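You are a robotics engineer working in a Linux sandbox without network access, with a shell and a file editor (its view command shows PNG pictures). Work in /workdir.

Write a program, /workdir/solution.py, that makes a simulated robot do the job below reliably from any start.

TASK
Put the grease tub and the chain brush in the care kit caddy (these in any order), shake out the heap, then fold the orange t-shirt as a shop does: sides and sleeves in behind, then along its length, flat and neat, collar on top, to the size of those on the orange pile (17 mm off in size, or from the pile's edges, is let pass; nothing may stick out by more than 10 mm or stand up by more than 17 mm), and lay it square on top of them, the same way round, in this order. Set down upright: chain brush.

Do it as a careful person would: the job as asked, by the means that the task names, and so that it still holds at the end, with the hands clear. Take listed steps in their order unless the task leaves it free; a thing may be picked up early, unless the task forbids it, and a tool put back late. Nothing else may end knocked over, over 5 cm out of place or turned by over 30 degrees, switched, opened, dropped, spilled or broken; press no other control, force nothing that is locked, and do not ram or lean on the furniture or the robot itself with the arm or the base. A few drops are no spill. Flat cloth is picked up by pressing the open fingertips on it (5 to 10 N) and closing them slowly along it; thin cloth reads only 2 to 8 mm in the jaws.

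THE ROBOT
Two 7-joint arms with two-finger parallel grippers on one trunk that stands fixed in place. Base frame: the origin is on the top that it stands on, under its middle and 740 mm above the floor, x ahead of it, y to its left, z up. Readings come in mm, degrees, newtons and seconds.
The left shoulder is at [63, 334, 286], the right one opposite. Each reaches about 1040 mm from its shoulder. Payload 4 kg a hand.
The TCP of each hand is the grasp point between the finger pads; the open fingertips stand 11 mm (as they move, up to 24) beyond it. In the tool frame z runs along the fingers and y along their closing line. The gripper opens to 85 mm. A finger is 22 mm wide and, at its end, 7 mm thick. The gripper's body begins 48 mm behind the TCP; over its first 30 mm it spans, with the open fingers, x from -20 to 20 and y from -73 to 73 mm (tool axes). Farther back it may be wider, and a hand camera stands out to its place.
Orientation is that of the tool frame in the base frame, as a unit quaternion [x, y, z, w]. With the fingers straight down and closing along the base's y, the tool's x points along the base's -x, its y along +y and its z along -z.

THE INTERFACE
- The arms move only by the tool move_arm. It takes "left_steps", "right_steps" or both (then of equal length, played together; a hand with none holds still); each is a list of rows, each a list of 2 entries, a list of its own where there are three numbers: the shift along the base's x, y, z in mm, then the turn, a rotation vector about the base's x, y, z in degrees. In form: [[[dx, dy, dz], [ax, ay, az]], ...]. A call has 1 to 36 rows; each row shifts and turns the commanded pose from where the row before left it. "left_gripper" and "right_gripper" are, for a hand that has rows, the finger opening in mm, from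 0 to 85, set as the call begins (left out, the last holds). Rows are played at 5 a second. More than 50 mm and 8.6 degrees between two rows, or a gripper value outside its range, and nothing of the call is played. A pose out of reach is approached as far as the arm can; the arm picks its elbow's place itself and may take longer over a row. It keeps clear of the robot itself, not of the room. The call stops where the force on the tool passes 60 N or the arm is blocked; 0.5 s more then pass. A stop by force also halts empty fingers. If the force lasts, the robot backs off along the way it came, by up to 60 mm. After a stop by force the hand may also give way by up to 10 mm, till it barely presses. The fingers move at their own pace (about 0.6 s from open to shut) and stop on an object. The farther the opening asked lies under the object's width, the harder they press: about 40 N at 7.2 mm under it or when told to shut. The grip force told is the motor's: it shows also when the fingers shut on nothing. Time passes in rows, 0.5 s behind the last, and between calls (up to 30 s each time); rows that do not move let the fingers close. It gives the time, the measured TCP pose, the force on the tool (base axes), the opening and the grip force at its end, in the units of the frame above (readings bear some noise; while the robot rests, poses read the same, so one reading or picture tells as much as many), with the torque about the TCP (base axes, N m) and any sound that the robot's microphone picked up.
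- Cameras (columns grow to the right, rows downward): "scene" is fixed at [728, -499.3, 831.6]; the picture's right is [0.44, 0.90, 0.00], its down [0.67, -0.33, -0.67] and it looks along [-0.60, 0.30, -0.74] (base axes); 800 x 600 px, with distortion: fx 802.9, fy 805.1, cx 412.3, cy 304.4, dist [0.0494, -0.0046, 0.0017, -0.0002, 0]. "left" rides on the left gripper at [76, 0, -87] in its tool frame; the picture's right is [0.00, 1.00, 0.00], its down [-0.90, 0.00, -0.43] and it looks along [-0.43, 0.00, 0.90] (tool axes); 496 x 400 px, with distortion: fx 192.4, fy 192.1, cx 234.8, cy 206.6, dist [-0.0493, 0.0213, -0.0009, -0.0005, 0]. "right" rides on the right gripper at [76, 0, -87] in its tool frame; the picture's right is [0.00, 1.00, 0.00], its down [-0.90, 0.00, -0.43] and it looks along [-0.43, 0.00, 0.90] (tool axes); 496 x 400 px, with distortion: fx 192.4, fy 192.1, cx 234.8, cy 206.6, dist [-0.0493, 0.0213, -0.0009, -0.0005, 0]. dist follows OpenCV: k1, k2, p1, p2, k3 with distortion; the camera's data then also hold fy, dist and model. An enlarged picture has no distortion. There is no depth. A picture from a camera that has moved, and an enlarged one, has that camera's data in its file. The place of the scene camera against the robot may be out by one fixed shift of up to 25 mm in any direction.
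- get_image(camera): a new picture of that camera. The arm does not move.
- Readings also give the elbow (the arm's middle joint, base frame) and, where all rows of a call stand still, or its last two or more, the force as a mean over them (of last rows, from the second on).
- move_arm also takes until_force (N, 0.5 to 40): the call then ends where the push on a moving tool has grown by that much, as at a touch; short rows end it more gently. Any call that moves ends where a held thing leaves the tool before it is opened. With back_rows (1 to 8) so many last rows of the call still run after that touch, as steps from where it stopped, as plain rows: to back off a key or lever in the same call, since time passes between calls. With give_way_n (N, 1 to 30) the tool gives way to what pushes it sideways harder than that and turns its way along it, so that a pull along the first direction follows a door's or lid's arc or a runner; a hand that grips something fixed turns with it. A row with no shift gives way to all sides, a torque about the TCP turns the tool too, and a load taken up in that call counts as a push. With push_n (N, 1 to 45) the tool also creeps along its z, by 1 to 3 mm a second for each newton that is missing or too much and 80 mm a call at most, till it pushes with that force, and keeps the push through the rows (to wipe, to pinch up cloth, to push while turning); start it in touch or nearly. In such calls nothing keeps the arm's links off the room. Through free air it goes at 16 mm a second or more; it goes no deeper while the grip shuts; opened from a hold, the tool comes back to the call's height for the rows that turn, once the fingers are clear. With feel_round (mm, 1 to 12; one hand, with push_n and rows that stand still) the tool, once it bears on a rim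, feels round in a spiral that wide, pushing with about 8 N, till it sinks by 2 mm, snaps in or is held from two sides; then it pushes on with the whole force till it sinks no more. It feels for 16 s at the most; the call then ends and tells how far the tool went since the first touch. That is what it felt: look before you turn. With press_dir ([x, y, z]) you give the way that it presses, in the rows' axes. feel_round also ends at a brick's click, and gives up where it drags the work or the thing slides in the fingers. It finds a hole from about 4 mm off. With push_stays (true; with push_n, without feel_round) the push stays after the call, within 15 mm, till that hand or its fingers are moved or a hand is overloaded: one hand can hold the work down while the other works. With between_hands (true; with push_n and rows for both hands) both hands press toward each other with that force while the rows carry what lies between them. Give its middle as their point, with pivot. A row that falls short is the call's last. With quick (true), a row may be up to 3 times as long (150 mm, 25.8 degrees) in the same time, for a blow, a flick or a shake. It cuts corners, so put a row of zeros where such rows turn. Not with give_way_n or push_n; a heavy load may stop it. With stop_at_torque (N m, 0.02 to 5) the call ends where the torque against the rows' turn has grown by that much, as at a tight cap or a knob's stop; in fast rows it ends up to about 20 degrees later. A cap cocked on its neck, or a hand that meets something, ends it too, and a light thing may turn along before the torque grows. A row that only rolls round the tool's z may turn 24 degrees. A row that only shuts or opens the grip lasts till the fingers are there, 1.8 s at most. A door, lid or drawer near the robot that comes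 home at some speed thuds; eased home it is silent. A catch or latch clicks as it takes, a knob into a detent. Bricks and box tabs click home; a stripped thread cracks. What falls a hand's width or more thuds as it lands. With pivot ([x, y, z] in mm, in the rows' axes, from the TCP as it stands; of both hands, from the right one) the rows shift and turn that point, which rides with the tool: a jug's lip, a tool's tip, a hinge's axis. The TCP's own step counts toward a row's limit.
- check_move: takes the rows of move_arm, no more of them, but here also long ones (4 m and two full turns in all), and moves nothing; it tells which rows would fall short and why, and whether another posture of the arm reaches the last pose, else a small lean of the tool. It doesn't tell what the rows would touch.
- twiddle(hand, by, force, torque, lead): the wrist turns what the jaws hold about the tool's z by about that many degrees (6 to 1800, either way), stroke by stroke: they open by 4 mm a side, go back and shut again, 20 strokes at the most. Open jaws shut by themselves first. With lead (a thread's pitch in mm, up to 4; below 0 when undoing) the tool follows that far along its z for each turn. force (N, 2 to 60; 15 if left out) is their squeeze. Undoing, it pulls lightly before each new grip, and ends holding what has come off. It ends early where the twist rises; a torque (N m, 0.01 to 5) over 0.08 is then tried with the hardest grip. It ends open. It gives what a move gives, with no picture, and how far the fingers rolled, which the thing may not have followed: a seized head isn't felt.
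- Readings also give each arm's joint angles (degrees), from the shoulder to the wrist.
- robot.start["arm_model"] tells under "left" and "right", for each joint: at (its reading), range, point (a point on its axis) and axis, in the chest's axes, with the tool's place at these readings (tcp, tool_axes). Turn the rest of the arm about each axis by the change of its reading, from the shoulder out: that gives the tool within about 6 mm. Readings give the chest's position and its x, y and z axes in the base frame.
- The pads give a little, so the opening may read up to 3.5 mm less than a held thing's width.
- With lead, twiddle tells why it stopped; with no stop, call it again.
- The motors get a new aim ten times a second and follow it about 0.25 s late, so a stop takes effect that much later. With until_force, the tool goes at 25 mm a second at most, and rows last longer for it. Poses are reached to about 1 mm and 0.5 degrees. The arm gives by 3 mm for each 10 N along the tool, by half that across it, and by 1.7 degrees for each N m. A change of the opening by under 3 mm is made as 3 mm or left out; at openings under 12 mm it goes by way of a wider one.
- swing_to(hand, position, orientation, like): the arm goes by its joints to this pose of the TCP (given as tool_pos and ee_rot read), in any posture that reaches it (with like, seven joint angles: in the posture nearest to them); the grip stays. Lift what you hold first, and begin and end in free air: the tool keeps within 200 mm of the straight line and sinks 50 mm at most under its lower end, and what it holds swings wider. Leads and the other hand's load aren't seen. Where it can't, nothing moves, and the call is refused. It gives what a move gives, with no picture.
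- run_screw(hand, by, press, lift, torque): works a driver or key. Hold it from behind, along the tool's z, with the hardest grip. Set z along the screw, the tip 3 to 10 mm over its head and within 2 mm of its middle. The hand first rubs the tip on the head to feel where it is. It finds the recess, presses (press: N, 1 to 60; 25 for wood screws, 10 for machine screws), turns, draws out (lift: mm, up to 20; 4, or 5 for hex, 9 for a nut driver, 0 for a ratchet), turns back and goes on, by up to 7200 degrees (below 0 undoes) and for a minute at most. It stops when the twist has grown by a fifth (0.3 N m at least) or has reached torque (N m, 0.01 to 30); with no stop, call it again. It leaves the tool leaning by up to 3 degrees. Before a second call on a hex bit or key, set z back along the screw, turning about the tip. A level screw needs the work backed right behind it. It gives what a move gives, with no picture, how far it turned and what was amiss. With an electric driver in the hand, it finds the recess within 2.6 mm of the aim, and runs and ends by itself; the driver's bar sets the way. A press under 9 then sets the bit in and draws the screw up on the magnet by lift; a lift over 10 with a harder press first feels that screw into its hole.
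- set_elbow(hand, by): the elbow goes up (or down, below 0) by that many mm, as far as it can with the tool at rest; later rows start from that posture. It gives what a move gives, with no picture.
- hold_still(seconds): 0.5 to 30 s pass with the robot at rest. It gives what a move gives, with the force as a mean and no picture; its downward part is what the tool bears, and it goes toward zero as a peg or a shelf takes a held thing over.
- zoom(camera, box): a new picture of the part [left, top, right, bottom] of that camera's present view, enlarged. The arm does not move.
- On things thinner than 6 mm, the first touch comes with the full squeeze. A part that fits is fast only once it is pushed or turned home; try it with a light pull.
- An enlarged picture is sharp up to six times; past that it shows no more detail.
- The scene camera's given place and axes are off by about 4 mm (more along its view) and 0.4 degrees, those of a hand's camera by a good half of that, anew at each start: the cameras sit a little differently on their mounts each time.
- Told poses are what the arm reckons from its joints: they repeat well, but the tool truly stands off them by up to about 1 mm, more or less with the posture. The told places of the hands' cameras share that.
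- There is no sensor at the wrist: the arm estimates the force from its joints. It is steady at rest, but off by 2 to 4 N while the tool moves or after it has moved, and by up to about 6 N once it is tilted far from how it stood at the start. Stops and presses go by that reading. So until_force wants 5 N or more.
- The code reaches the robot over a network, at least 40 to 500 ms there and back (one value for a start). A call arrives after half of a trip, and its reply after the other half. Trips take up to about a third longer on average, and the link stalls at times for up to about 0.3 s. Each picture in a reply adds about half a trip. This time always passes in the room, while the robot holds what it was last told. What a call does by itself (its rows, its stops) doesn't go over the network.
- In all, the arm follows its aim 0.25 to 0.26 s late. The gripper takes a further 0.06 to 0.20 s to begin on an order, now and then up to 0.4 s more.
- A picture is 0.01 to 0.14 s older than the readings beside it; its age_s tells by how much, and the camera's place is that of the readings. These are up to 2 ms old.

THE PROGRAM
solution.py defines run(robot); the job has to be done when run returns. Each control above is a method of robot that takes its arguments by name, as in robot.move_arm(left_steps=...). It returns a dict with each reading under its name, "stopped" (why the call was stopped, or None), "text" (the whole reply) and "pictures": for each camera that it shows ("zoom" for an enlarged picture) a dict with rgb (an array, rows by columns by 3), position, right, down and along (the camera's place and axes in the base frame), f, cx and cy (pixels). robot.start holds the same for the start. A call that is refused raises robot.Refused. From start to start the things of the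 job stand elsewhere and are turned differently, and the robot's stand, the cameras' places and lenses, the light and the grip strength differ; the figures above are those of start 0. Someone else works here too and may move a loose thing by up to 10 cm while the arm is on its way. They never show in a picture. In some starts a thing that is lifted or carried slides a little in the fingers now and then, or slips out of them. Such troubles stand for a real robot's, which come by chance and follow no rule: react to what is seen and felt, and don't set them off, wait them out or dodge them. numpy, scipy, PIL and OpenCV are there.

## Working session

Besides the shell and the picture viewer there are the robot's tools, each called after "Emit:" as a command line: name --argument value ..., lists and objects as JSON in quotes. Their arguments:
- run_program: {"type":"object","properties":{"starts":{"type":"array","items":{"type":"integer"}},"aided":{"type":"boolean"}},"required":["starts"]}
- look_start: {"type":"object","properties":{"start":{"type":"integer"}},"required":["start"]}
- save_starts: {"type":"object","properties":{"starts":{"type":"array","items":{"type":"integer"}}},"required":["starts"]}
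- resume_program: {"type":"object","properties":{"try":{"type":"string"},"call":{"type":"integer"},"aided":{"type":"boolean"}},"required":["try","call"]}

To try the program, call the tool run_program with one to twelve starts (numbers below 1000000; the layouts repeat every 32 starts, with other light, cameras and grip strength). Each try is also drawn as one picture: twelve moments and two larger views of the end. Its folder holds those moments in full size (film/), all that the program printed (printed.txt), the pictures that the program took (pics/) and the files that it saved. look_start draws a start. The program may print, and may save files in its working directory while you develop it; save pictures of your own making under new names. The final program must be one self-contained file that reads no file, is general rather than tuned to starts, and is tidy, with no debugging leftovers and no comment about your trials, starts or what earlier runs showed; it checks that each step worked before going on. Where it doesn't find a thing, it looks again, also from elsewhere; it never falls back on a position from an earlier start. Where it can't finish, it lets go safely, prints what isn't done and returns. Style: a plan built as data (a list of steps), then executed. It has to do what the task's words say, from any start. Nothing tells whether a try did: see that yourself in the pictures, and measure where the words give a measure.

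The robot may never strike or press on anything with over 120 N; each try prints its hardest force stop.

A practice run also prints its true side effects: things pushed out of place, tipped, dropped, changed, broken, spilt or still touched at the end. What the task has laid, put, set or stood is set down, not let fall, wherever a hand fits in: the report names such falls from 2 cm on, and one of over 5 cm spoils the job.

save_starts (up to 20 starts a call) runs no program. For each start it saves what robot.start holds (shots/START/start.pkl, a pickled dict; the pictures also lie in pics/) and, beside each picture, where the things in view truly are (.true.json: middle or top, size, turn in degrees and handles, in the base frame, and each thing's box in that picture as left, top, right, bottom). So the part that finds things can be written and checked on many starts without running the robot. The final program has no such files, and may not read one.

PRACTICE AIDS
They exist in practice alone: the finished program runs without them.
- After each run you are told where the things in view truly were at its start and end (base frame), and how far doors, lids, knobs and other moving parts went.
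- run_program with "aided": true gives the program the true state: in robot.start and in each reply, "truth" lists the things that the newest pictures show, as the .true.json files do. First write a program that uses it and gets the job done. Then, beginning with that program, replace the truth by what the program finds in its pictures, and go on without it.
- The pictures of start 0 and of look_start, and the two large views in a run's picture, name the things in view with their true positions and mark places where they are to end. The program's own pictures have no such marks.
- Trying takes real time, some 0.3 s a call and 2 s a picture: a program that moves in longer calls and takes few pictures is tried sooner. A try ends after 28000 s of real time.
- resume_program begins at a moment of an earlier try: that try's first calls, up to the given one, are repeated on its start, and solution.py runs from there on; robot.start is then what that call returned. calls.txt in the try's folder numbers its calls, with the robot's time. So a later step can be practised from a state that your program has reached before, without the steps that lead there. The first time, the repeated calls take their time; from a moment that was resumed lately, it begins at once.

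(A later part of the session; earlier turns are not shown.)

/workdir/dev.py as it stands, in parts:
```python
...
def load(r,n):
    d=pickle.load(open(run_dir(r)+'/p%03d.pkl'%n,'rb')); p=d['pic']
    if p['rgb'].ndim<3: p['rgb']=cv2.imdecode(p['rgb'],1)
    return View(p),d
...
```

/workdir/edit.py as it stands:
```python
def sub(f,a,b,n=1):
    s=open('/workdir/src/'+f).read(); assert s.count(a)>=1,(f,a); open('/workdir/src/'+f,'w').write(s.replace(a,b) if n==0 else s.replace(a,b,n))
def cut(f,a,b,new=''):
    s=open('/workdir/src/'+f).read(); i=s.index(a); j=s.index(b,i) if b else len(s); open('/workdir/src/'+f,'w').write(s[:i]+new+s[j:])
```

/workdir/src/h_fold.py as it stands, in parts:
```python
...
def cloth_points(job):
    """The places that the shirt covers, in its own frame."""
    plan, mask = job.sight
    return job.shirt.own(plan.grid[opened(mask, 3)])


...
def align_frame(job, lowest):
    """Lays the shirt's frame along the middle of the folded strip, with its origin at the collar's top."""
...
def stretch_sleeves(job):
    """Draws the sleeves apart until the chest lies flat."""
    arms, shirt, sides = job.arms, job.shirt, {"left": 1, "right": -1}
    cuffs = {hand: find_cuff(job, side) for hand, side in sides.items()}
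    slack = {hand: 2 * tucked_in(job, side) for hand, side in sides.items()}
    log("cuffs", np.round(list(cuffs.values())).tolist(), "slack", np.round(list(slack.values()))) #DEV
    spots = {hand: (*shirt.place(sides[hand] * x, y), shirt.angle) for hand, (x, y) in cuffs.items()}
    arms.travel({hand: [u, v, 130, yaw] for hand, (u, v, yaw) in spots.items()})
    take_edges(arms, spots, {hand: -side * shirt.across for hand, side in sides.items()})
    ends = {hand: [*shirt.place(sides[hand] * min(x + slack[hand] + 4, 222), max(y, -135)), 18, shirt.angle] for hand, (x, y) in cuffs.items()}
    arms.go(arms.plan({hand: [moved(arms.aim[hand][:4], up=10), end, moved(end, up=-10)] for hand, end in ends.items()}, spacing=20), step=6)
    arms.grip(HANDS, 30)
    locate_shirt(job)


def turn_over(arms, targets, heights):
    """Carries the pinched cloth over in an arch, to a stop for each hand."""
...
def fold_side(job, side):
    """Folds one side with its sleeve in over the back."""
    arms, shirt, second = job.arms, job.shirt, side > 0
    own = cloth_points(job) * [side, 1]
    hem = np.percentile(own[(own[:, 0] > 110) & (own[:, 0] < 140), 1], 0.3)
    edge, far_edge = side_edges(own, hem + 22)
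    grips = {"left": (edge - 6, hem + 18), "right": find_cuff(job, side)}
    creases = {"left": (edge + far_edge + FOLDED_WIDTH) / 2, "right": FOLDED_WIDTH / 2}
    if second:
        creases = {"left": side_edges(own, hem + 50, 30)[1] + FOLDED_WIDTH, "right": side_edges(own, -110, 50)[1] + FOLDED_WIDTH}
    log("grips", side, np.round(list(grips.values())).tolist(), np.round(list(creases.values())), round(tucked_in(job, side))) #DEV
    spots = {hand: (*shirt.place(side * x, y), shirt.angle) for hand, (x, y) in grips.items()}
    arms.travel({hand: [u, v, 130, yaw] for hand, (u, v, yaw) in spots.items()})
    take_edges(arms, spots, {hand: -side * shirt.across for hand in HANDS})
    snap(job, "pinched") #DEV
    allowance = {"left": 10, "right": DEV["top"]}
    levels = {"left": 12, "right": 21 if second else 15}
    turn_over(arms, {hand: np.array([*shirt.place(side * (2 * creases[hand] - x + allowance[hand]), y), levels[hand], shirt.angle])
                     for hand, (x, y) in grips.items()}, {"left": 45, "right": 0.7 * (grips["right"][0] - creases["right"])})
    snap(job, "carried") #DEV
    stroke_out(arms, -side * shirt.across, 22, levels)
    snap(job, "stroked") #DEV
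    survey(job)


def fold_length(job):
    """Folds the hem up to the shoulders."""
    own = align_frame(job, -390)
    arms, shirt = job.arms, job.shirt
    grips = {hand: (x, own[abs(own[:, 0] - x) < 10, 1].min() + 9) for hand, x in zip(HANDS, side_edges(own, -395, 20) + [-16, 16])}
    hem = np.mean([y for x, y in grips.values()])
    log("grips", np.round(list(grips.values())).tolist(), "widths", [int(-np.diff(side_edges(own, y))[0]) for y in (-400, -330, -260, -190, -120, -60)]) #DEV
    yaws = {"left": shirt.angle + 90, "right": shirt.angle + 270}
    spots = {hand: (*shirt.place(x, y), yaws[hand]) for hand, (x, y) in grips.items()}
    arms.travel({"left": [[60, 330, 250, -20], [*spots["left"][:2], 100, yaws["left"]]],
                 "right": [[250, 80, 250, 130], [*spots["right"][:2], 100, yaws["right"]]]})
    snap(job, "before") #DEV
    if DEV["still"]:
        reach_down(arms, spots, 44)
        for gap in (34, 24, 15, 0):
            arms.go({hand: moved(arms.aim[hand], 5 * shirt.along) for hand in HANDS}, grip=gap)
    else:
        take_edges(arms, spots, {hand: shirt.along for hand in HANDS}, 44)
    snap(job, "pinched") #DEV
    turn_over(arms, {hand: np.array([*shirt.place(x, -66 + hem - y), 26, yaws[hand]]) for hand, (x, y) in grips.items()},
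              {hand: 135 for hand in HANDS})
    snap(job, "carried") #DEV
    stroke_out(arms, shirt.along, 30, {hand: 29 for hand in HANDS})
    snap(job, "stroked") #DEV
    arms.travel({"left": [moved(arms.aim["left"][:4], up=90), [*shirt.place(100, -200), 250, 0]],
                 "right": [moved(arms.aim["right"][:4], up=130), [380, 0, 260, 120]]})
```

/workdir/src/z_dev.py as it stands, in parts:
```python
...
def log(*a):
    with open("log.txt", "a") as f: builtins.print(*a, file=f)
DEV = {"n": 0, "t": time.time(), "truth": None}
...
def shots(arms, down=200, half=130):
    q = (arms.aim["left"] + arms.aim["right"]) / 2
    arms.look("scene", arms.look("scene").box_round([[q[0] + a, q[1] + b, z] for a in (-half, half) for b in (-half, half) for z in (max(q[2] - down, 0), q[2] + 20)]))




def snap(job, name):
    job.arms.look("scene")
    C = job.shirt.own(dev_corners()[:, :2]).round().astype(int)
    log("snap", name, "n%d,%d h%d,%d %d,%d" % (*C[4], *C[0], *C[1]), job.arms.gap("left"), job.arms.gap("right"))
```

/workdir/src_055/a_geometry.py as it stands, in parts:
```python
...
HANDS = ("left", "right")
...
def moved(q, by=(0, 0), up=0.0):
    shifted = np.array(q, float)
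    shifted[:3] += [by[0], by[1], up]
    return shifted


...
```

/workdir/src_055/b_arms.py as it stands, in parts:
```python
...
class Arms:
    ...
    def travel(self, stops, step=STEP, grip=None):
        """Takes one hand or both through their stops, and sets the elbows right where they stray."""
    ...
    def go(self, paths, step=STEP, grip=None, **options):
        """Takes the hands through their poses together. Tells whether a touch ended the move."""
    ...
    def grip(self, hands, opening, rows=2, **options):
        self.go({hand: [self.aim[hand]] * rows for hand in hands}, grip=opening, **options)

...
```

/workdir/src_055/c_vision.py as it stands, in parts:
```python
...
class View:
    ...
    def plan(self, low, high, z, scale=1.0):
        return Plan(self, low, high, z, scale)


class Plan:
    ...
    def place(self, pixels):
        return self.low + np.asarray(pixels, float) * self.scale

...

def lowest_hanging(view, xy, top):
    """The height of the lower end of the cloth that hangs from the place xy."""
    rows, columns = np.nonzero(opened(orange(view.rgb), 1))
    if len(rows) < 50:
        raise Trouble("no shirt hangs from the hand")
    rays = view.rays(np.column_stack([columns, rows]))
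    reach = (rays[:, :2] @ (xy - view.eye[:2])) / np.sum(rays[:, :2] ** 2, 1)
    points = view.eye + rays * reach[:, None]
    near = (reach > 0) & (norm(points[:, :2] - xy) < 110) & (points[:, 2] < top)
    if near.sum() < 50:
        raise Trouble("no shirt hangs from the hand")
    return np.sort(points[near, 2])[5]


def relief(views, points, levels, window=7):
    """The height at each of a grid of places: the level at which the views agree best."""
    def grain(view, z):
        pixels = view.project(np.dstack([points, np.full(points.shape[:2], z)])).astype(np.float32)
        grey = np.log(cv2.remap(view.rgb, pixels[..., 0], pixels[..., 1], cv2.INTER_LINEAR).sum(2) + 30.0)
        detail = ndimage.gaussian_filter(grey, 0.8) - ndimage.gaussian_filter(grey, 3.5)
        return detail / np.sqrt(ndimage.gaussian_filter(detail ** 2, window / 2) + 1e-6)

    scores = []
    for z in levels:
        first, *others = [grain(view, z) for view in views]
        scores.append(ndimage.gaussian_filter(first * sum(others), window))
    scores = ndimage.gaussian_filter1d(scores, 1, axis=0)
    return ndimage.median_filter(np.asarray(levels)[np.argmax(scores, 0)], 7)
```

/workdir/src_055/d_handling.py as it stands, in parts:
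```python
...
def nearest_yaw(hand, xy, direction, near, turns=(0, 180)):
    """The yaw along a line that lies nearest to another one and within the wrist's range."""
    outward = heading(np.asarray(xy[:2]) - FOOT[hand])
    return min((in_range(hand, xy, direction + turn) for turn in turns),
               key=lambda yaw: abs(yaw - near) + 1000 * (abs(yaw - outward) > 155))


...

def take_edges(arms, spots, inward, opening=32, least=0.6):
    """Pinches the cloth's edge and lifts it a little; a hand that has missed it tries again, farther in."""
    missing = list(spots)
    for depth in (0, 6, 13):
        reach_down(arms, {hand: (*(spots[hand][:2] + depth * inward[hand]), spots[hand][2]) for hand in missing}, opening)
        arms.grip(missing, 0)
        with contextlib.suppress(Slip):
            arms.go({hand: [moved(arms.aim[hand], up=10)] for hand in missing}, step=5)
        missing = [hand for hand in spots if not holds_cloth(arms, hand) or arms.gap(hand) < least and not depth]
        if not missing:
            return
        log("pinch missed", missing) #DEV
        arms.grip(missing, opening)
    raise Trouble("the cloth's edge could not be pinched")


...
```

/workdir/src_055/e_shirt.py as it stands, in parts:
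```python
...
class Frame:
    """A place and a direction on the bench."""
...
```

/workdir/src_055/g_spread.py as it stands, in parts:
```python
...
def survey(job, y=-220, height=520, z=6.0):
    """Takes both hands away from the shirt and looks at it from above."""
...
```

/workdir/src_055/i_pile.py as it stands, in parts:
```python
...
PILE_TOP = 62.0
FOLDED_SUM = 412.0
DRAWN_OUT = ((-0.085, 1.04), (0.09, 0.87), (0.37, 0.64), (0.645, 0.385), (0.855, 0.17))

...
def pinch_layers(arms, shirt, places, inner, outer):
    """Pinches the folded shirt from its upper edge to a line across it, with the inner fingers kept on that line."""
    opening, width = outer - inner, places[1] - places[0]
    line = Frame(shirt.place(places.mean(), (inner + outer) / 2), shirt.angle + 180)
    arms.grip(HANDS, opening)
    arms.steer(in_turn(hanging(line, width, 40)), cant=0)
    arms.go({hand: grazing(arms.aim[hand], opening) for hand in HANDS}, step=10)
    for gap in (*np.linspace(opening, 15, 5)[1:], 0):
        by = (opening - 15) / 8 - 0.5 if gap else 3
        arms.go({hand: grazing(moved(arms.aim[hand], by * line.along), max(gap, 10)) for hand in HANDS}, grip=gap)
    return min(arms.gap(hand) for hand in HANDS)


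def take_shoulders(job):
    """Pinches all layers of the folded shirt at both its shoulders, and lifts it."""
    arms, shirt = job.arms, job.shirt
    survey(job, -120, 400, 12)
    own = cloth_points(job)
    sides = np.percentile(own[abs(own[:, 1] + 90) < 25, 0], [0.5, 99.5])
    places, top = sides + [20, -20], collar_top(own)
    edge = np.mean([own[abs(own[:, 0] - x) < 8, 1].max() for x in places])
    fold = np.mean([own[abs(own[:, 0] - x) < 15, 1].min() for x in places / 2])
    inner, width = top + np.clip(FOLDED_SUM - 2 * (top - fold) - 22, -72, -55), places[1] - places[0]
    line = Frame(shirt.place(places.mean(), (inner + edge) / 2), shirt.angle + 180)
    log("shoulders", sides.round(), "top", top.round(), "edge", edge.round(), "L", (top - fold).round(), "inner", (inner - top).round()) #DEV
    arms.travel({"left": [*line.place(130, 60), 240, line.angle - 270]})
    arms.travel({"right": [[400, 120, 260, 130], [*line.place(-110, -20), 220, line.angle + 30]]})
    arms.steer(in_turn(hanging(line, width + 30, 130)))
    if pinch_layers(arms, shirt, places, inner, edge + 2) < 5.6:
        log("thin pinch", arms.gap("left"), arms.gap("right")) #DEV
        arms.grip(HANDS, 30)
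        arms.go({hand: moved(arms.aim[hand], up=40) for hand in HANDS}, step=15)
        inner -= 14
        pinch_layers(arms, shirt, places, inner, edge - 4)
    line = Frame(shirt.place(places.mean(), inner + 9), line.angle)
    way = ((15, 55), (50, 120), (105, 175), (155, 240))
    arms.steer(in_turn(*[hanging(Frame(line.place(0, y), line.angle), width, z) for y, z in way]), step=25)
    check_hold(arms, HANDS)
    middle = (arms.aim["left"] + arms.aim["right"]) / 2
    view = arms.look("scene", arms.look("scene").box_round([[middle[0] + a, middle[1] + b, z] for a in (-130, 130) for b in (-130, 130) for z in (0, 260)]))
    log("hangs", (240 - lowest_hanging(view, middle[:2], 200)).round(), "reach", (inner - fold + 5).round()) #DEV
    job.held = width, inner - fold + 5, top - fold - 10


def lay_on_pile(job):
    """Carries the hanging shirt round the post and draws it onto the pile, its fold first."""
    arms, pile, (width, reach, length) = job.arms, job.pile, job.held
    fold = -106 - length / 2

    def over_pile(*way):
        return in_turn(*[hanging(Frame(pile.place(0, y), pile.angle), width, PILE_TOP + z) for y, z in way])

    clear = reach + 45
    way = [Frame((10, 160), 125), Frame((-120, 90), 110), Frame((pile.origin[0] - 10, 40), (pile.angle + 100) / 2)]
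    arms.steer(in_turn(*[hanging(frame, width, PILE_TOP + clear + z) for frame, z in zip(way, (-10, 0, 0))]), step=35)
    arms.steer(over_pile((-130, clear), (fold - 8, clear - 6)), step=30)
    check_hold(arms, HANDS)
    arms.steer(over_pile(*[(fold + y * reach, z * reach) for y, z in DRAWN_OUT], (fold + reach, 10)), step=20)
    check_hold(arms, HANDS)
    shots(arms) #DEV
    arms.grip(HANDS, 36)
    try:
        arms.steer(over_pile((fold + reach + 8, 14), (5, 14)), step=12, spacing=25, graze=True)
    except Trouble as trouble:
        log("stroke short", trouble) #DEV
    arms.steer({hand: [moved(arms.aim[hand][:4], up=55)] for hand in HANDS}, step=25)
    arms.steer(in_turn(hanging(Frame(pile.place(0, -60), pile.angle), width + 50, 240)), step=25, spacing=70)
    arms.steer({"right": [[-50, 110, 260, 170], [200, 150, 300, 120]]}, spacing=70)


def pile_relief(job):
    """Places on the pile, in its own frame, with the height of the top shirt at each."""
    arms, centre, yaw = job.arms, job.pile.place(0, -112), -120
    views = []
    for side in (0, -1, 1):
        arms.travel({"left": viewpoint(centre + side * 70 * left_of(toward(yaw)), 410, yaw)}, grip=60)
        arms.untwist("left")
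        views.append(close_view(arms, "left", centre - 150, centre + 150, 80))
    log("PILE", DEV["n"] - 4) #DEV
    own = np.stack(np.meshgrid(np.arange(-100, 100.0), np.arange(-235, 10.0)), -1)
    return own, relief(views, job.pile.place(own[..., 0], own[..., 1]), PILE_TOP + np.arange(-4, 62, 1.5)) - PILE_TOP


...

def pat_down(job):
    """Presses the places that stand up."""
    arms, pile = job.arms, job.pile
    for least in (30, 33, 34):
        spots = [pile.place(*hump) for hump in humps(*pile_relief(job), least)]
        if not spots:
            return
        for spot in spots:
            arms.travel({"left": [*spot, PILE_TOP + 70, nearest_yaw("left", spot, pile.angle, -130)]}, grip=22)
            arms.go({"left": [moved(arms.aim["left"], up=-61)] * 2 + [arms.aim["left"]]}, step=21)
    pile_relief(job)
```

```bash
cd /workdir && cat src/f_kit.py; cat st.py; sed -n 72,86p src/b_arms.py
```

```text
# ---------------------------------------------------------------------------------------------
# Finding the care kit
# ---------------------------------------------------------------------------------------------
CADDY_SIZE, CADDY_RIM, TRAY_OFFSET, TRAY_HALF, TRAY_FLOOR = (180.0, 268.0), 22.0, -44.0, 85.0, 4.0
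BENCH_EDGE = -250.0


def balanced(plan):
    """The plan's colours as shares of the bench top's grey."""
    rgb = cv2.GaussianBlur(plan.rgb, (0, 0), 0.8).astype(np.float32) + 1
    plain = rgb[plan.seen & (rgb.min(2) > 0.7 * rgb.max(2)) & (rgb[..., 1] < 1.09 * rgb.mean(2))]
    level = plain.sum(1)
    low, high = np.percentile(level, [70, 92])
    return rgb / np.median(plain[(level >= low) & (level <= high)], 0)


def seen_at(plan, image, offset):
    """What each place of a plan finds in an image, so far away from itself."""
    shift = np.column_stack([np.eye(2), -np.asarray(offset) / plan.scale])
    return cv2.warpAffine(image, shift, image.shape[::-1], borderMode=cv2.BORDER_REPLICATE)


def summit(plan, score):
    peak = plan.grid.reshape(-1, 2)[np.argmax(score)]
    return plan.grid[(score >= 0.9 * score.max()) & (norm(plan.grid - peak) < 8)].mean(0)


def boxes(plan, mask, least):
    """Middle, direction of the long side, width and length of each patch."""
    for part in blobs(mask & plan.seen & (plan.grid[..., 1] > BENCH_EDGE), least):
        centre, (a, b), angle = cv2.minAreaRect(plan.grid[part].astype(np.float32))
        yield Frame(centre, (angle + 90 * (b > a)) % 180), min(a, b), max(a, b), part


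def best_box(plan, mask, size, tolerance):
    found = [(np.hypot(width - size[0], length - size[1]), frame)
             for frame, width, length, _ in boxes(plan, mask, 0.4 * size[0] * size[1])]
    misfit, frame = min(found, key=lambda item: item[0], default=(np.inf, None))
    return frame if misfit < tolerance else None


def find_caddy(view, low, high):
    """The caddy: a box of its size that is darker than the bench on all four sides."""
    plan = view.plan(low, high, CADDY_RIM, 2)
    grey = np.log(cv2.GaussianBlur(plan.rgb, (0, 0), 0.7).max(2) + 10.0).astype(np.float32)
    best, found = 0.08, None
    for angle in range(60, 121, 3):
        sides = []
        for turn, reach, length in ((0, *CADDY_SIZE[::-1]), (90, *CADDY_SIZE), (180, *CADDY_SIZE[::-1]), (270, *CADDY_SIZE)):
            out = toward(angle + turn)
            step = np.clip(seen_at(plan, grey, 6 * out) - seen_at(plan, grey, -4 * out), -0.2, 0.5)
            sides.append(np.mean([seen_at(plan, step, reach / 2 * out + share * length * left_of(out))
                                  for share in np.linspace(-0.45, 0.45, 10)], 0))
        score = (np.min(sides, 0) + np.mean(sides, 0)) / 2 * (np.min(sides, 0) > 0.04)
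        if score.max() > best:
            best, found = score.max(), Frame(summit(plan, score), angle)
    log("caddy", round(best, 2)) #DEV
    return found


def find_brush(view, low, high, z=35.0):
    """The brush's wooden back."""
    plan = view.plan(low, high, z)
    colour = balanced(plan)
    r, g, b = cv2.split(colour)
    hue = (g - b) / np.maximum(r - b, 0.01)
    wood = opened((r - b > 0.22 * r) & (r > 0.35) & (hue > 0.3) & (hue < 0.74), 3)
    for part in blobs(wood, 500):
        wood[part] = r[part] > 0.82 * np.percentile(r[part], 70)
    return best_box(plan, opened(wood, 2), (20, 60), 16)


def find_tub(view, low, high, z=38.0):
    """The tub's lid: a round white patch that is brighter than all round it."""
    plan = view.plan(low, high, z)
    colour = balanced(plan)
    white = cv2.GaussianBlur(closed_grey(colour.min(2), 3), (0, 0), 0.8)
    steps = [np.clip(seen_at(plan, white, 17 * toward(angle)) - seen_at(plan, white, 23.5 * toward(angle)), -0.1, 0.25)
             for angle in range(0, 360, 15)]
    roundness = (np.mean(steps, 0) + np.percentile(steps, 25, axis=0)) / 2
    lettered = cv2.blur(np.clip(colour[..., 0] - colour[..., 1:].max(2), 0, 0.15), (21, 21)) > 0.004
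    score = roundness * (1 + lettered) * (cv2.erode(white, disc(14)) > 0.8) * plan.seen * (plan.grid[..., 1] > BENCH_EDGE)
    DEV["tub"] = (score.max(), score[norm(plan.grid - summit(plan, score)) > 25].max()) #DEV
    return Frame(summit(plan, score), 90) if score.max() > 0.15 else None


def find_bottles(view, low, high):
    """Middles and heights of the green and blue bottles and their caps."""
    plan = view.plan(low, high, 20)
    r, g, b = cv2.split(balanced(plan))
    strong = np.maximum(g, b)
    vivid = opened((strong - r > 0.5 * strong) & (strong - r > 0.17) | (strong - r > 0.24), 2)
    for _, width, length, part in boxes(plan, closed(vivid, 3), 80):
        if length < 90:
            tall = width > 25
            seen = view.project([*plan.grid[part].mean(0), plan.z])
            yield view.on_level(seen, 58 if tall else 18)[0], 98 if tall else 20


# ---------------------------------------------------------------------------------------------
# Putting things in the caddy
# ---------------------------------------------------------------------------------------------
KIT_AREA = ((220.0, BENCH_EDGE), (780.0, 200.0))
TUB = {"name": "grease tub", "find": find_tub, "size": (40, 40, 38), "turns": range(0, 360, 15), "spot": (-30, 35)}
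BRUSH = {"name": "chain brush", "find": find_brush, "size": (20, 60, 36), "turns": (0, 180), "spot": (25, -30)}


def bottle_rods(centre, height):
    if height < 50:
        return [upright_rod(centre, height, 9)]
    return [upright_rod(centre, 0.7 * height, 17), upright_rod(centre, height, 6)]


def caddy_rods(caddy):
    corners = caddy.place(np.array([-1, 1, 1, -1, -1]) * (CADDY_SIZE[0] / 2 - 4), np.array([-1, -1, 1, 1, -1]) * (CADDY_SIZE[1] / 2 - 4))
    return [[*a, CADDY_RIM - 5, *b, CADDY_RIM - 5, 5] for a, b in zip(corners, corners[1:])]


def thing_rods(thing, frame):
    width, length, height = thing["size"]
    ends = frame.place(0, np.array([-1, 1]) * (length - width + 1) / 2)
    return [[*ends[0], z, *ends[1], z, width / 2 + 2] for z in (width / 2, height - width / 3)]


def look_over_kit(job):
    """Finds the caddy, the bottles and the things that belong in the caddy."""
    arms = job.arms
    for centre, height, yaw in (((490, -40), 470, 90), ((540, -60), 430, 60), ((450, -20), 500, 110)):
        arms.travel({"right": [moved(arms.aim["right"][:4], up=max(150 - arms.aim["right"][2], 0)), viewpoint(centre, height, yaw)]})
        arms.untwist("right")
        view = close_view(arms, "right", *KIT_AREA, CADDY_RIM)
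        caddy = find_caddy(view, *KIT_AREA)
        bottles = list(find_bottles(view, *KIT_AREA))
        places = {thing["name"]: thing["find"](view, *KIT_AREA) for thing in (TUB, BRUSH)}
        if caddy and all(places.values()):
            job.caddy, job.bottles, job.places = caddy, bottles, places
            return
    raise Trouble("the caddy, the tub or the brush is not in view")


def kit_rods(job, but=None):
    rods = caddy_rods(job.caddy) + [rod for bottle in job.bottles for rod in bottle_rods(*bottle)]
    return np.array(rods + [rod for thing in (TUB, BRUSH) if thing is not but for rod in thing_rods(thing, job.places[thing["name"]])])


def in_tray(job, frame):
    return np.all(np.abs(job.caddy.own(frame.origin) - [0, TRAY_OFFSET]) < TRAY_HALF - 15)


def backed_off(q, by):
    """The pose drawn back along the fingers."""
    back = np.array(q, float)
    back[..., :3] -= by * tool_axes(q)[..., 2]
    return back


def choose_grasp(arms, thing, frame, opening):
    """The clearest way to take a standing thing by its sides."""
    yaws = [in_range("right", frame.origin, frame.angle + turn) for turn in thing["turns"]]
    poses = np.vstack([with_leans([*frame.origin, z, yaw]) for yaw in yaws for z in (12, 18, 24)])
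    sideways = np.abs(np.sum(poses[:, 4:] * left_of(toward(poses[:, 3])).T, 1))
    cost = sum(arms.strain("right", backed_off(poses, by), opening, 0, arms.other_arm("right")) for by in (0, 30)) / 2
    cost += 3 * sideways + 0.8 * poses[:, 2] + 0.04 * np.abs(poses[:, 3] - arms.aim["right"][3])
    return poses[np.argmin(cost)]


def hover_over(job, thing, opening):
    """Brings the open hand over a thing, until a last look shows it still in place. Gives the grasp."""
    arms, frame = job.arms, job.places[thing["name"]]
    for _ in range(4):
        grasp = choose_grasp(arms, thing, frame, opening)
        hover = backed_off(grasp, 80)
        above = backed_off(grasp, 170)
        arms.travel({"right": [[*arms.aim["right"][:3], above[3]], moved(above[:4], up=60)]}, grip=opening)
        arms.go({"right": above})
        arms.untwist("right")
        arms.go({"right": hover})
        area = frame.origin - 130, frame.origin + 130
        seen = thing["find"](arms.look("right"), *area)
        log("hover", thing["name"], grasp.round(), seen and (seen.origin - frame.origin).round(1)) #DEV
        if seen is None:
            raise Trouble("the %s is no longer where it was seen" % thing["name"])
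        shift, turn = seen.origin - frame.origin, wrap(2 * (seen.angle - frame.angle)) / 2
        if norm(shift) < 9 and abs(turn) < 10:
            return moved(grasp, shift)
        frame = seen
    raise Trouble("the %s does not stay in place" % thing["name"])


def carrying_height(job, thing, start, end):
    """How high a thing has to be lifted to pass over all that stands on its way."""
    way = np.linspace(start, end, 30)
    tops = [rod[5] + rod[6] for rod in kit_rods(job, thing)
            if norm(way[:, None] - np.linspace(rod[:2], rod[3:5], 20)).min() < rod[6] + thing["size"][1] / 2 + 4]
    return max(tops + [CADDY_RIM]) + 12


def stow(job, thing):
    """Stands a thing in the caddy's tray, and looks whether it is there."""
    arms, width = job.arms, thing["size"][0]
    if in_tray(job, job.places[thing["name"]]):
        return
    arms.things = kit_rods(job, thing)
    opening = width + 20
    grasp = hover_over(job, thing, opening)
    if arms.go({"right": [backed_off(grasp, 45), grasp]}, step=5, until_force=7):
        raise Trouble("the fingers met something on their way to the %s" % thing["name"])
    arms.grip(["right"], width - 7, rows=3)
    if abs(arms.gap("right") - width) > 5:
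        raise Trouble("the %s is not in the jaws" % thing["name"])
    spot = job.caddy.place(thing["spot"][0], thing["spot"][1] + TRAY_OFFSET)
    lifted = moved(grasp, up=carrying_height(job, thing, grasp[:2], spot))
    over = moved(lifted, spot - grasp[:2])
    arms.go({"right": [lifted, lifted, over, over]}, step=35)
    arms.go({"right": moved(grasp, spot - grasp[:2], TRAY_FLOOR - 4)}, step=5, until_force=7)
    arms.grip(["right"], opening)
    arms.go({"right": backed_off(arms.aim["right"], 110)})
    look_over_kit(job)
    if not in_tray(job, job.places[thing["name"]]):
        raise Trouble("the %s is not in the caddy" % thing["name"])
"st.py RUN scale which [starts] : the shirt before the named steps (in its own frame), and reliefs on the pile"
from dev import *
import sys,re
run_,sc,which=sys.argv[1],float(sys.argv[2]),sys.argv[3]
dirs=[d for d in sorted(glob.glob('runs/%s_start*'%run_),key=lambda d:int(d.split('start')[1])) if len(sys.argv)<5 or d.split('start')[1] in sys.argv[4:]]
def flat(v,F,x0,x1,y0,y1,z):
    X,Y=np.meshgrid(np.arange(x1,x0,-sc),np.arange(y1,y0,-sc)); P=F.place(X,Y)
    if np.ndim(z): z=cv2.resize(z,X.shape[::-1])
    px=v.project(np.dstack([P,z+0*X])).astype(np.float32); im=cv2.GaussianBlur(v.rgb,(0,0),0.4*sc); im=bgr(cv2.remap(im,px[...,0],px[...,1],cv2.INTER_LINEAR))
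    m=orange(im[:,:,::-1]); g=200/max(np.median(im[...,2][m]) if m.any() else 200,60)
    return np.clip(im*g,0,255).astype(np.uint8),(lambda x,y:(int((x1-x)/sc),int((y1-y)/sc)))
def truth(r,n,f):
    for m in range(n,0,-1):
        ts=[t for t in load(r,m)[1]['truth'] or [] if f(t)]
        if ts: return max(ts,key=lambda t:t['centre'][2])
rows=[]
for d in dirs:
    r=d[5:]; L=open(d+'/log.txt').read(); S=[eval(l.replace('np.float64','')) for l in open(d+'/states.txt')]
    pics={m[0]:int(m[1]) for m in re.findall(r'== (.*) call \d+ pic (\d+)',L)}; st={s['name']:s for s in S}
    ims=[]
    for key,name,box,z,k in (('g','stretch the sleeves',(-270,270,-470,30),6,0),('a','fold the first side in',(-270,270,-470,30),6,0),('b','fold the second side in',(-130,270,-470,30),8,0),('c','fold the shirt along its length',(-130,130,-470,30),10,0),('d','lift the folded shirt',(-130,130,-270,30),16,2)):
        if key in which and name in pics and pics[name]+k:
            im,px=flat(load(r,pics[name]+k)[0],Frame(*st[name]['shirt']),*box,z)
            cv2.rectangle(im,px(92,-2),px(-92,-224),(255,255,0),1); ims.append(im)
    P=[int(x) for x in re.findall(r'^PILE (\d+)',L,re.M)]
    for n in ([P[0]] if P and 'e' in which else [])+([P[-1]] if len(P)>('e' in which) and 'f' in which else []):
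        t=truth(r,n,lambda t:t['name'].startswith('folded')); F=Frame((BENCH.T@t['centre'])[:2],135+t['yaw']); vs=[load(r,n+k)[0] for k in (0,2,4)]
        X,Y=np.meshgrid(np.arange(130,-130,-1.),np.arange(150,-150,-1.)); H=relief(vs,F.place(X,Y),np.arange(58,124,1.5)); Hs=ndimage.gaussian_filter(H,3)
        im,px=flat(vs[0],F,-130,130,-150,150,np.maximum(Hs,70)); m=ndimage.binary_fill_holes(closed(orange(im[:,:,::-1]),4)); inner=~grown(~m,8/sc); h=cv2.resize(H-62,m.shape[::-1])
        c=cv2.applyColorMap(np.clip(h*255/50,0,255).astype(np.uint8),cv2.COLORMAP_TURBO); c[~m]//=4
        s=truth(r,n+4,lambda t:t['name']=='orange t-shirt'); C=F.own(np.array([BENCH.T@c_ for c_ in s['corners']+[s['neck']]])[:,:2])
        print(r,n,'top',s['top_z']-62,'h50,95,99',np.percentile(h[inner],[50,95,99]).round(0),'corners+neck',C.round().astype(int).tolist())
        for i in (im,c): cv2.rectangle(i,px(94.5,114.5),px(-94.5,-114.5),(255,255,255),1); ims.append(i)
    if ims:
        h=max(i.shape[0] for i in ims); row=np.hstack([np.pad(i,((0,h-i.shape[0]),(0,2),(0,0))) for i in ims]); cv2.putText(row,r.split('start')[1],(3,16),0,0.6,(0,255,255),2); rows.append(row)
w=max(r.shape[1] for r in rows); h=max(r.shape[0] for r in rows); rows=[np.pad(r,((0,h+2-r.shape[0]),(0,w-r.shape[1]),(0,0))) for r in rows]
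n=max(1,min(len(rows),1900//w)); rows+=[rows[0]*0]*(-len(rows)%n)
cv2.imwrite('v/a.png',np.vstack([np.hstack(rows[i:i+n]) for i in range(0,len(rows),n)]))
                if not free:
                    swivel[hand] = np.clip(self.drift(hand, poses[hand]), *(np.array([-1, 1]) * (LEFT_PLAY if steered else 180)))
        return {hand: np.column_stack([poses[hand], swivel[hand]]) if steered else poses[hand] for hand in stops}

    def drift(self, hand, poses):
        """The swivel that the elbow will take by itself at each pose of a path."""
        chain = self.chain[hand]
        return np.array([chain.swivel(angles) for angles in chain.follow(self.joints(hand), self.aim[hand], poses)])

    def strain(self, hand, poses, opening, swivel, neighbour):
        """What speaks against each of some poses: its lean, and all that it comes too near to."""
        room = clearances(hand, poses, opening, swivel, self.things, neighbour)
        lack = np.array([np.maximum(1 - room[name] / margin, 0) for name, margin in MARGINS.items()])
        return 0.5 * norm(poses[:, 4:]) + np.sum(15 * lack + 70 * lack ** 2, 0)
```

```bash
cd /workdir && for s in 6 11; do grep -n "pile " runs/055_start$s/log.txt | head -3; tail -8 runs/055_start$s/log.txt | cut -c1-260; done; cat edit.py; python3 - <<'E'
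import json,glob
t=json.load(open(glob.glob('shots/0/pics/*scene.true.json')[0]))
for x in (t if isinstance(t,list) else t.get('things',t)):
    if 'shirt' in x['name'] or 'tee' in x['name']: print(json.dumps(x)[:700])
E
```

```text
183:== find the pile call 110 pic 21
191:pile [-292.  145.] 100.7 1.4
226:== lay the shirt on the pile call 137 pic 28
#195 l  1 r  1 t395.1 [-293, -27, 132, -79, 0, 0] e0.6 F [0, -1, 0] gap 21.9  sw0 q 155 14 2 122 -1 43 -27 
#196 l  7 r  8 t397.3 [-293, -27, 132, -79, 0, 0] e0.3 F [0, -1, 1] gap 21.9  sw0 q 156 13 3 122 -1 43 -27 
#197 l  2 r  1 t398.6 [-240, 31, 132, -79, 0, 0] e0.5 F [-2, 0, 2] gap 21.9  sw0 q 149 5 4 133 -1 40 -20 
#198 l  7 r 11 t400.7 [-241, 31, 132, -79, 0, 0] e0.4 F [-1, 0, 0] gap 21.9  sw0 q 147 5 2 133 0 40 -20 
#199 l  2 r  3 t401.9 [-218, 113, 132, -80, 0, 4] e0.7 F [-1, 0, 1] gap 21.9  sw0 q 144 -2 1 142 0 43 -17 
   > left hand out of reach, approached as far as the arm can: row 3 (row 3: joint 4 at its end (1 is at the shoulder); short by 21.0 mm and 0.0 degrees)
#200 l  7 r  8 t408.2 [-217, 111, 91, -80, 0, 4] e40.7 F [-1, 1, 2] gap 21.9  sw-39 q 25 -30 -87 144 -40 48 42 TIGHT {'joints': (-15, 3)}
TROUBLE a pose was out of reach
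200:== find the pile call 123 pic 24
208:pile [-247.  129.] 76.6 1.4
245:== lay the shirt on the pile call 151 pic 31
#205 l  1 r  1 t434.5 [-257, -1, 132, -104, 0, 0] e1.1 F [-2, -1, 1] gap 22.4  sw1 q 142 10 -6 127 1 41 -1 
#206 l  7 r  9 t436.6 [-259, -1, 132, -104, 0, 0] e0.7 F [-1, 0, -1] gap 22.4  sw1 q 143 10 -5 127 1 42 -1 
#207 l  2 r  1 t437.8 [-328, 20, 132, -104, 0, 0] e1.1 F [0, -1, 1] gap 22.4  sw2 q 154 11 -10 126 3 42 -18 
#208 l  7 r 10 t439.9 [-327, 20, 132, -104, 0, 0] e0.9 F [0, -2, 0] gap 22.4  sw2 q 154 11 -9 126 2 42 -17 
#209 l  4 r  1 t441.5 [-277, 121, 132, -104, 3, 2] e0.1 F [-1, -2, 1] gap 22.4  sw0 q 152 0 -13 140 2 42 -20 
   > left hand out of reach, approached as far as the arm can: row 3 (row 3: joint 4 at its end (1 is at the shoulder); short by 17.0 mm and 0.0 degrees)
#210 l  7 r  7 t443.0 [-277, 120, 87, -103, 3, 2] e44.8 F [1, -1, 2] gap 22.4  sw6 q 139 10 -30 145 13 30 -33 TIGHT {'joints': (-7, 3)}
TROUBLE a pose was out of reach
def sub(f,a,b,n=1):
    s=open('/workdir/src/'+f).read(); assert s.count(a)>=1,(f,a); open('/workdir/src/'+f,'w').write(s.replace(a,b) if n==0 else s.replace(a,b,n))
def cut(f,a,b,new=''):
    s=open('/workdir/src/'+f).read(); i=s.index(a); j=s.index(b,i) if b else len(s); open('/workdir/src/'+f,'w').write(s[:i]+new+s[j:])
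{"name": "orange t-shirt", "centre": [267.0, 55.0, 22.0], "corners": [[344.0, -26.0, 11.0], [346.0, 157.0, 5.0], [202.0, 145.0, 15.0], [184.0, 8.0, 17.0]], "top_z": 65.0, "own_corners": [[224.0, 89.0, 3.0], [274.0, 54.0, 2.0], [227.0, -3.0, 1.0], [350.0, 146.0, 2.0]], "lies_open": 0.22, "neck": [320.0, 30.0, 2.0], "box": [566, 281, 743, 420]}
```

```bash
cd /workdir && cp -r src src_056 && python3 - <<'E'
from edit import *
f='h_fold.py'
s=open('src/'+f).read()
s=''.join(l for l in s.splitlines(True) if 'snap(job' not in l)
open('src/'+f,'w').write(s)
sub(f,'allowance = {"left": 10, "right": DEV["top"]}','allowance = {"left": 17, "right": 9}')
cut(f,'    if DEV["still"]:','    turn_over(arms, {hand: np.array([*shirt.place(x, -66','    take_edges(arms, spots, {hand: shirt.along for hand in HANDS}, 44, from_outside=True)\n')
sub(f,'take_edges(arms, spots, {hand: -side * shirt.across for hand, side in sides.items()})','take_edges(arms, spots, {hand: -side * shirt.across for hand, side in sides.items()}, least=1.5)')
sub(f,'''    arms.go(arms.plan({hand: [moved(arms.aim[hand][:4], up=10), end, moved(end, up=-10)] for hand, end in ends.items()}, spacing=20), step=6)
''','''    with contextlib.suppress(Slip):
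        arms.go(arms.plan({hand: [moved(arms.aim[hand][:4], up=10), end, moved(end, up=-10)] for hand, end in ends.items()}, spacing=20), step=6)
''')
f='d_handling.py'
sub(f,'''def take_edges(arms, spots, inward, opening=32, least=0.6):
    """Pinches the cloth's edge and lifts it a little; a hand that has missed it tries again, farther in."""''','''def take_edges(arms, spots, inward, opening=32, least=0.6, from_outside=False):
    """Pinches the cloth's edge and lifts it a little; a hand that has missed it tries again, farther in.
    With from_outside, the inner fingers stay where they are while the hands shut."""''')
sub(f,'''        arms.grip(missing, 0)
''','''        if from_outside:
            for gap in (*np.arange(opening - 10, 10, -9.5), 0):
                arms.go({hand: moved(arms.aim[hand], 5 * inward[hand]) for hand in missing}, grip=gap)
        else:
            arms.grip(missing, 0)
''')
f='i_pile.py'
sub(f,'''    arms, shirt = job.arms, job.shirt
    survey(job, -120, 400, 12)
    own = cloth_points(job)
''','''    survey(job, -120, 400, 12)
    own = align_frame(job, -200)
    arms, shirt = job.arms, job.shirt
''')
sub(f,'''    inner, width = top + np.clip(FOLDED_SUM - 2 * (top - fold) - 22, -72, -55), places[1] - places[0]
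''','''    inner, width = top - 72, places[1] - places[0]
''')
cut(f,'    if pinch_layers(arms, shirt, places, inner, edge + 2) < 5.6:','    line = Frame(shirt.place(places.mean(), inner + 9)','    pinch_layers(arms, shirt, places, inner, edge + 2)\n    log("layers", arms.gap("left"), arms.gap("right")) #DEV\n')
sub(f,'    return min(arms.gap(hand) for hand in HANDS)\n','')
cut(f,'    middle = (arms.aim["left"] + arms.aim["right"]) / 2\n    view','    job.held =','')
sub(f,'top - fold - 10','top - fold - 17')
sub(f,'FOLDED_SUM = 412.0\n','')
sub(f,'    shots(arms) #DEV\n','')
cut(f,'''            arms.travel({"left": [*spot, PILE_TOP + 70''','    pile_relief(job)\n\n' if False else '    pile_relief(job)\n','''            pat(arms, [*spot, PILE_TOP + 9, nearest_yaw("left", spot, pile.angle, -130)])
''')
sub(f,'def pat_down(job):','''def pat(arms, stop):
    """Presses the left hand's fingertips on a place, from above."""
    arms.travel({"left": moved(stop, up=61)}, grip=22)
    low = arms.plan({"left": [stop]})["left"][-1]
    arms.go({"left": [moved(low, up=61), low, low, moved(low, up=61)]}, step=21)


def pat_down(job):''')
cut('c_vision.py','def lowest_hanging','def relief')
E
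sed -n '/^def pat(/,$p' src/i_pile.py; ./build.sh
```

```text
def pat(arms, stop):
    """Presses the left hand's fingertips on a place, from above."""
    arms.travel({"left": moved(stop, up=61)}, grip=22)
    low = arms.plan({"left": [stop]})["left"][-1]
    arms.go({"left": [moved(low, up=61), low, low, moved(low, up=61)]}, step=21)


def pat_down(job):
    """Presses the places that stand up."""
    arms, pile = job.arms, job.pile
    for least in (30, 33, 34):
        spots = [pile.place(*hump) for hump in humps(*pile_relief(job), least)]
        if not spots:
            return
        for spot in spots:
            pat(arms, [*spot, PILE_TOP + 9, nearest_yaw("left", spot, pile.angle, -130)])
    pile_relief(job)
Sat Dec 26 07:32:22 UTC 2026
```

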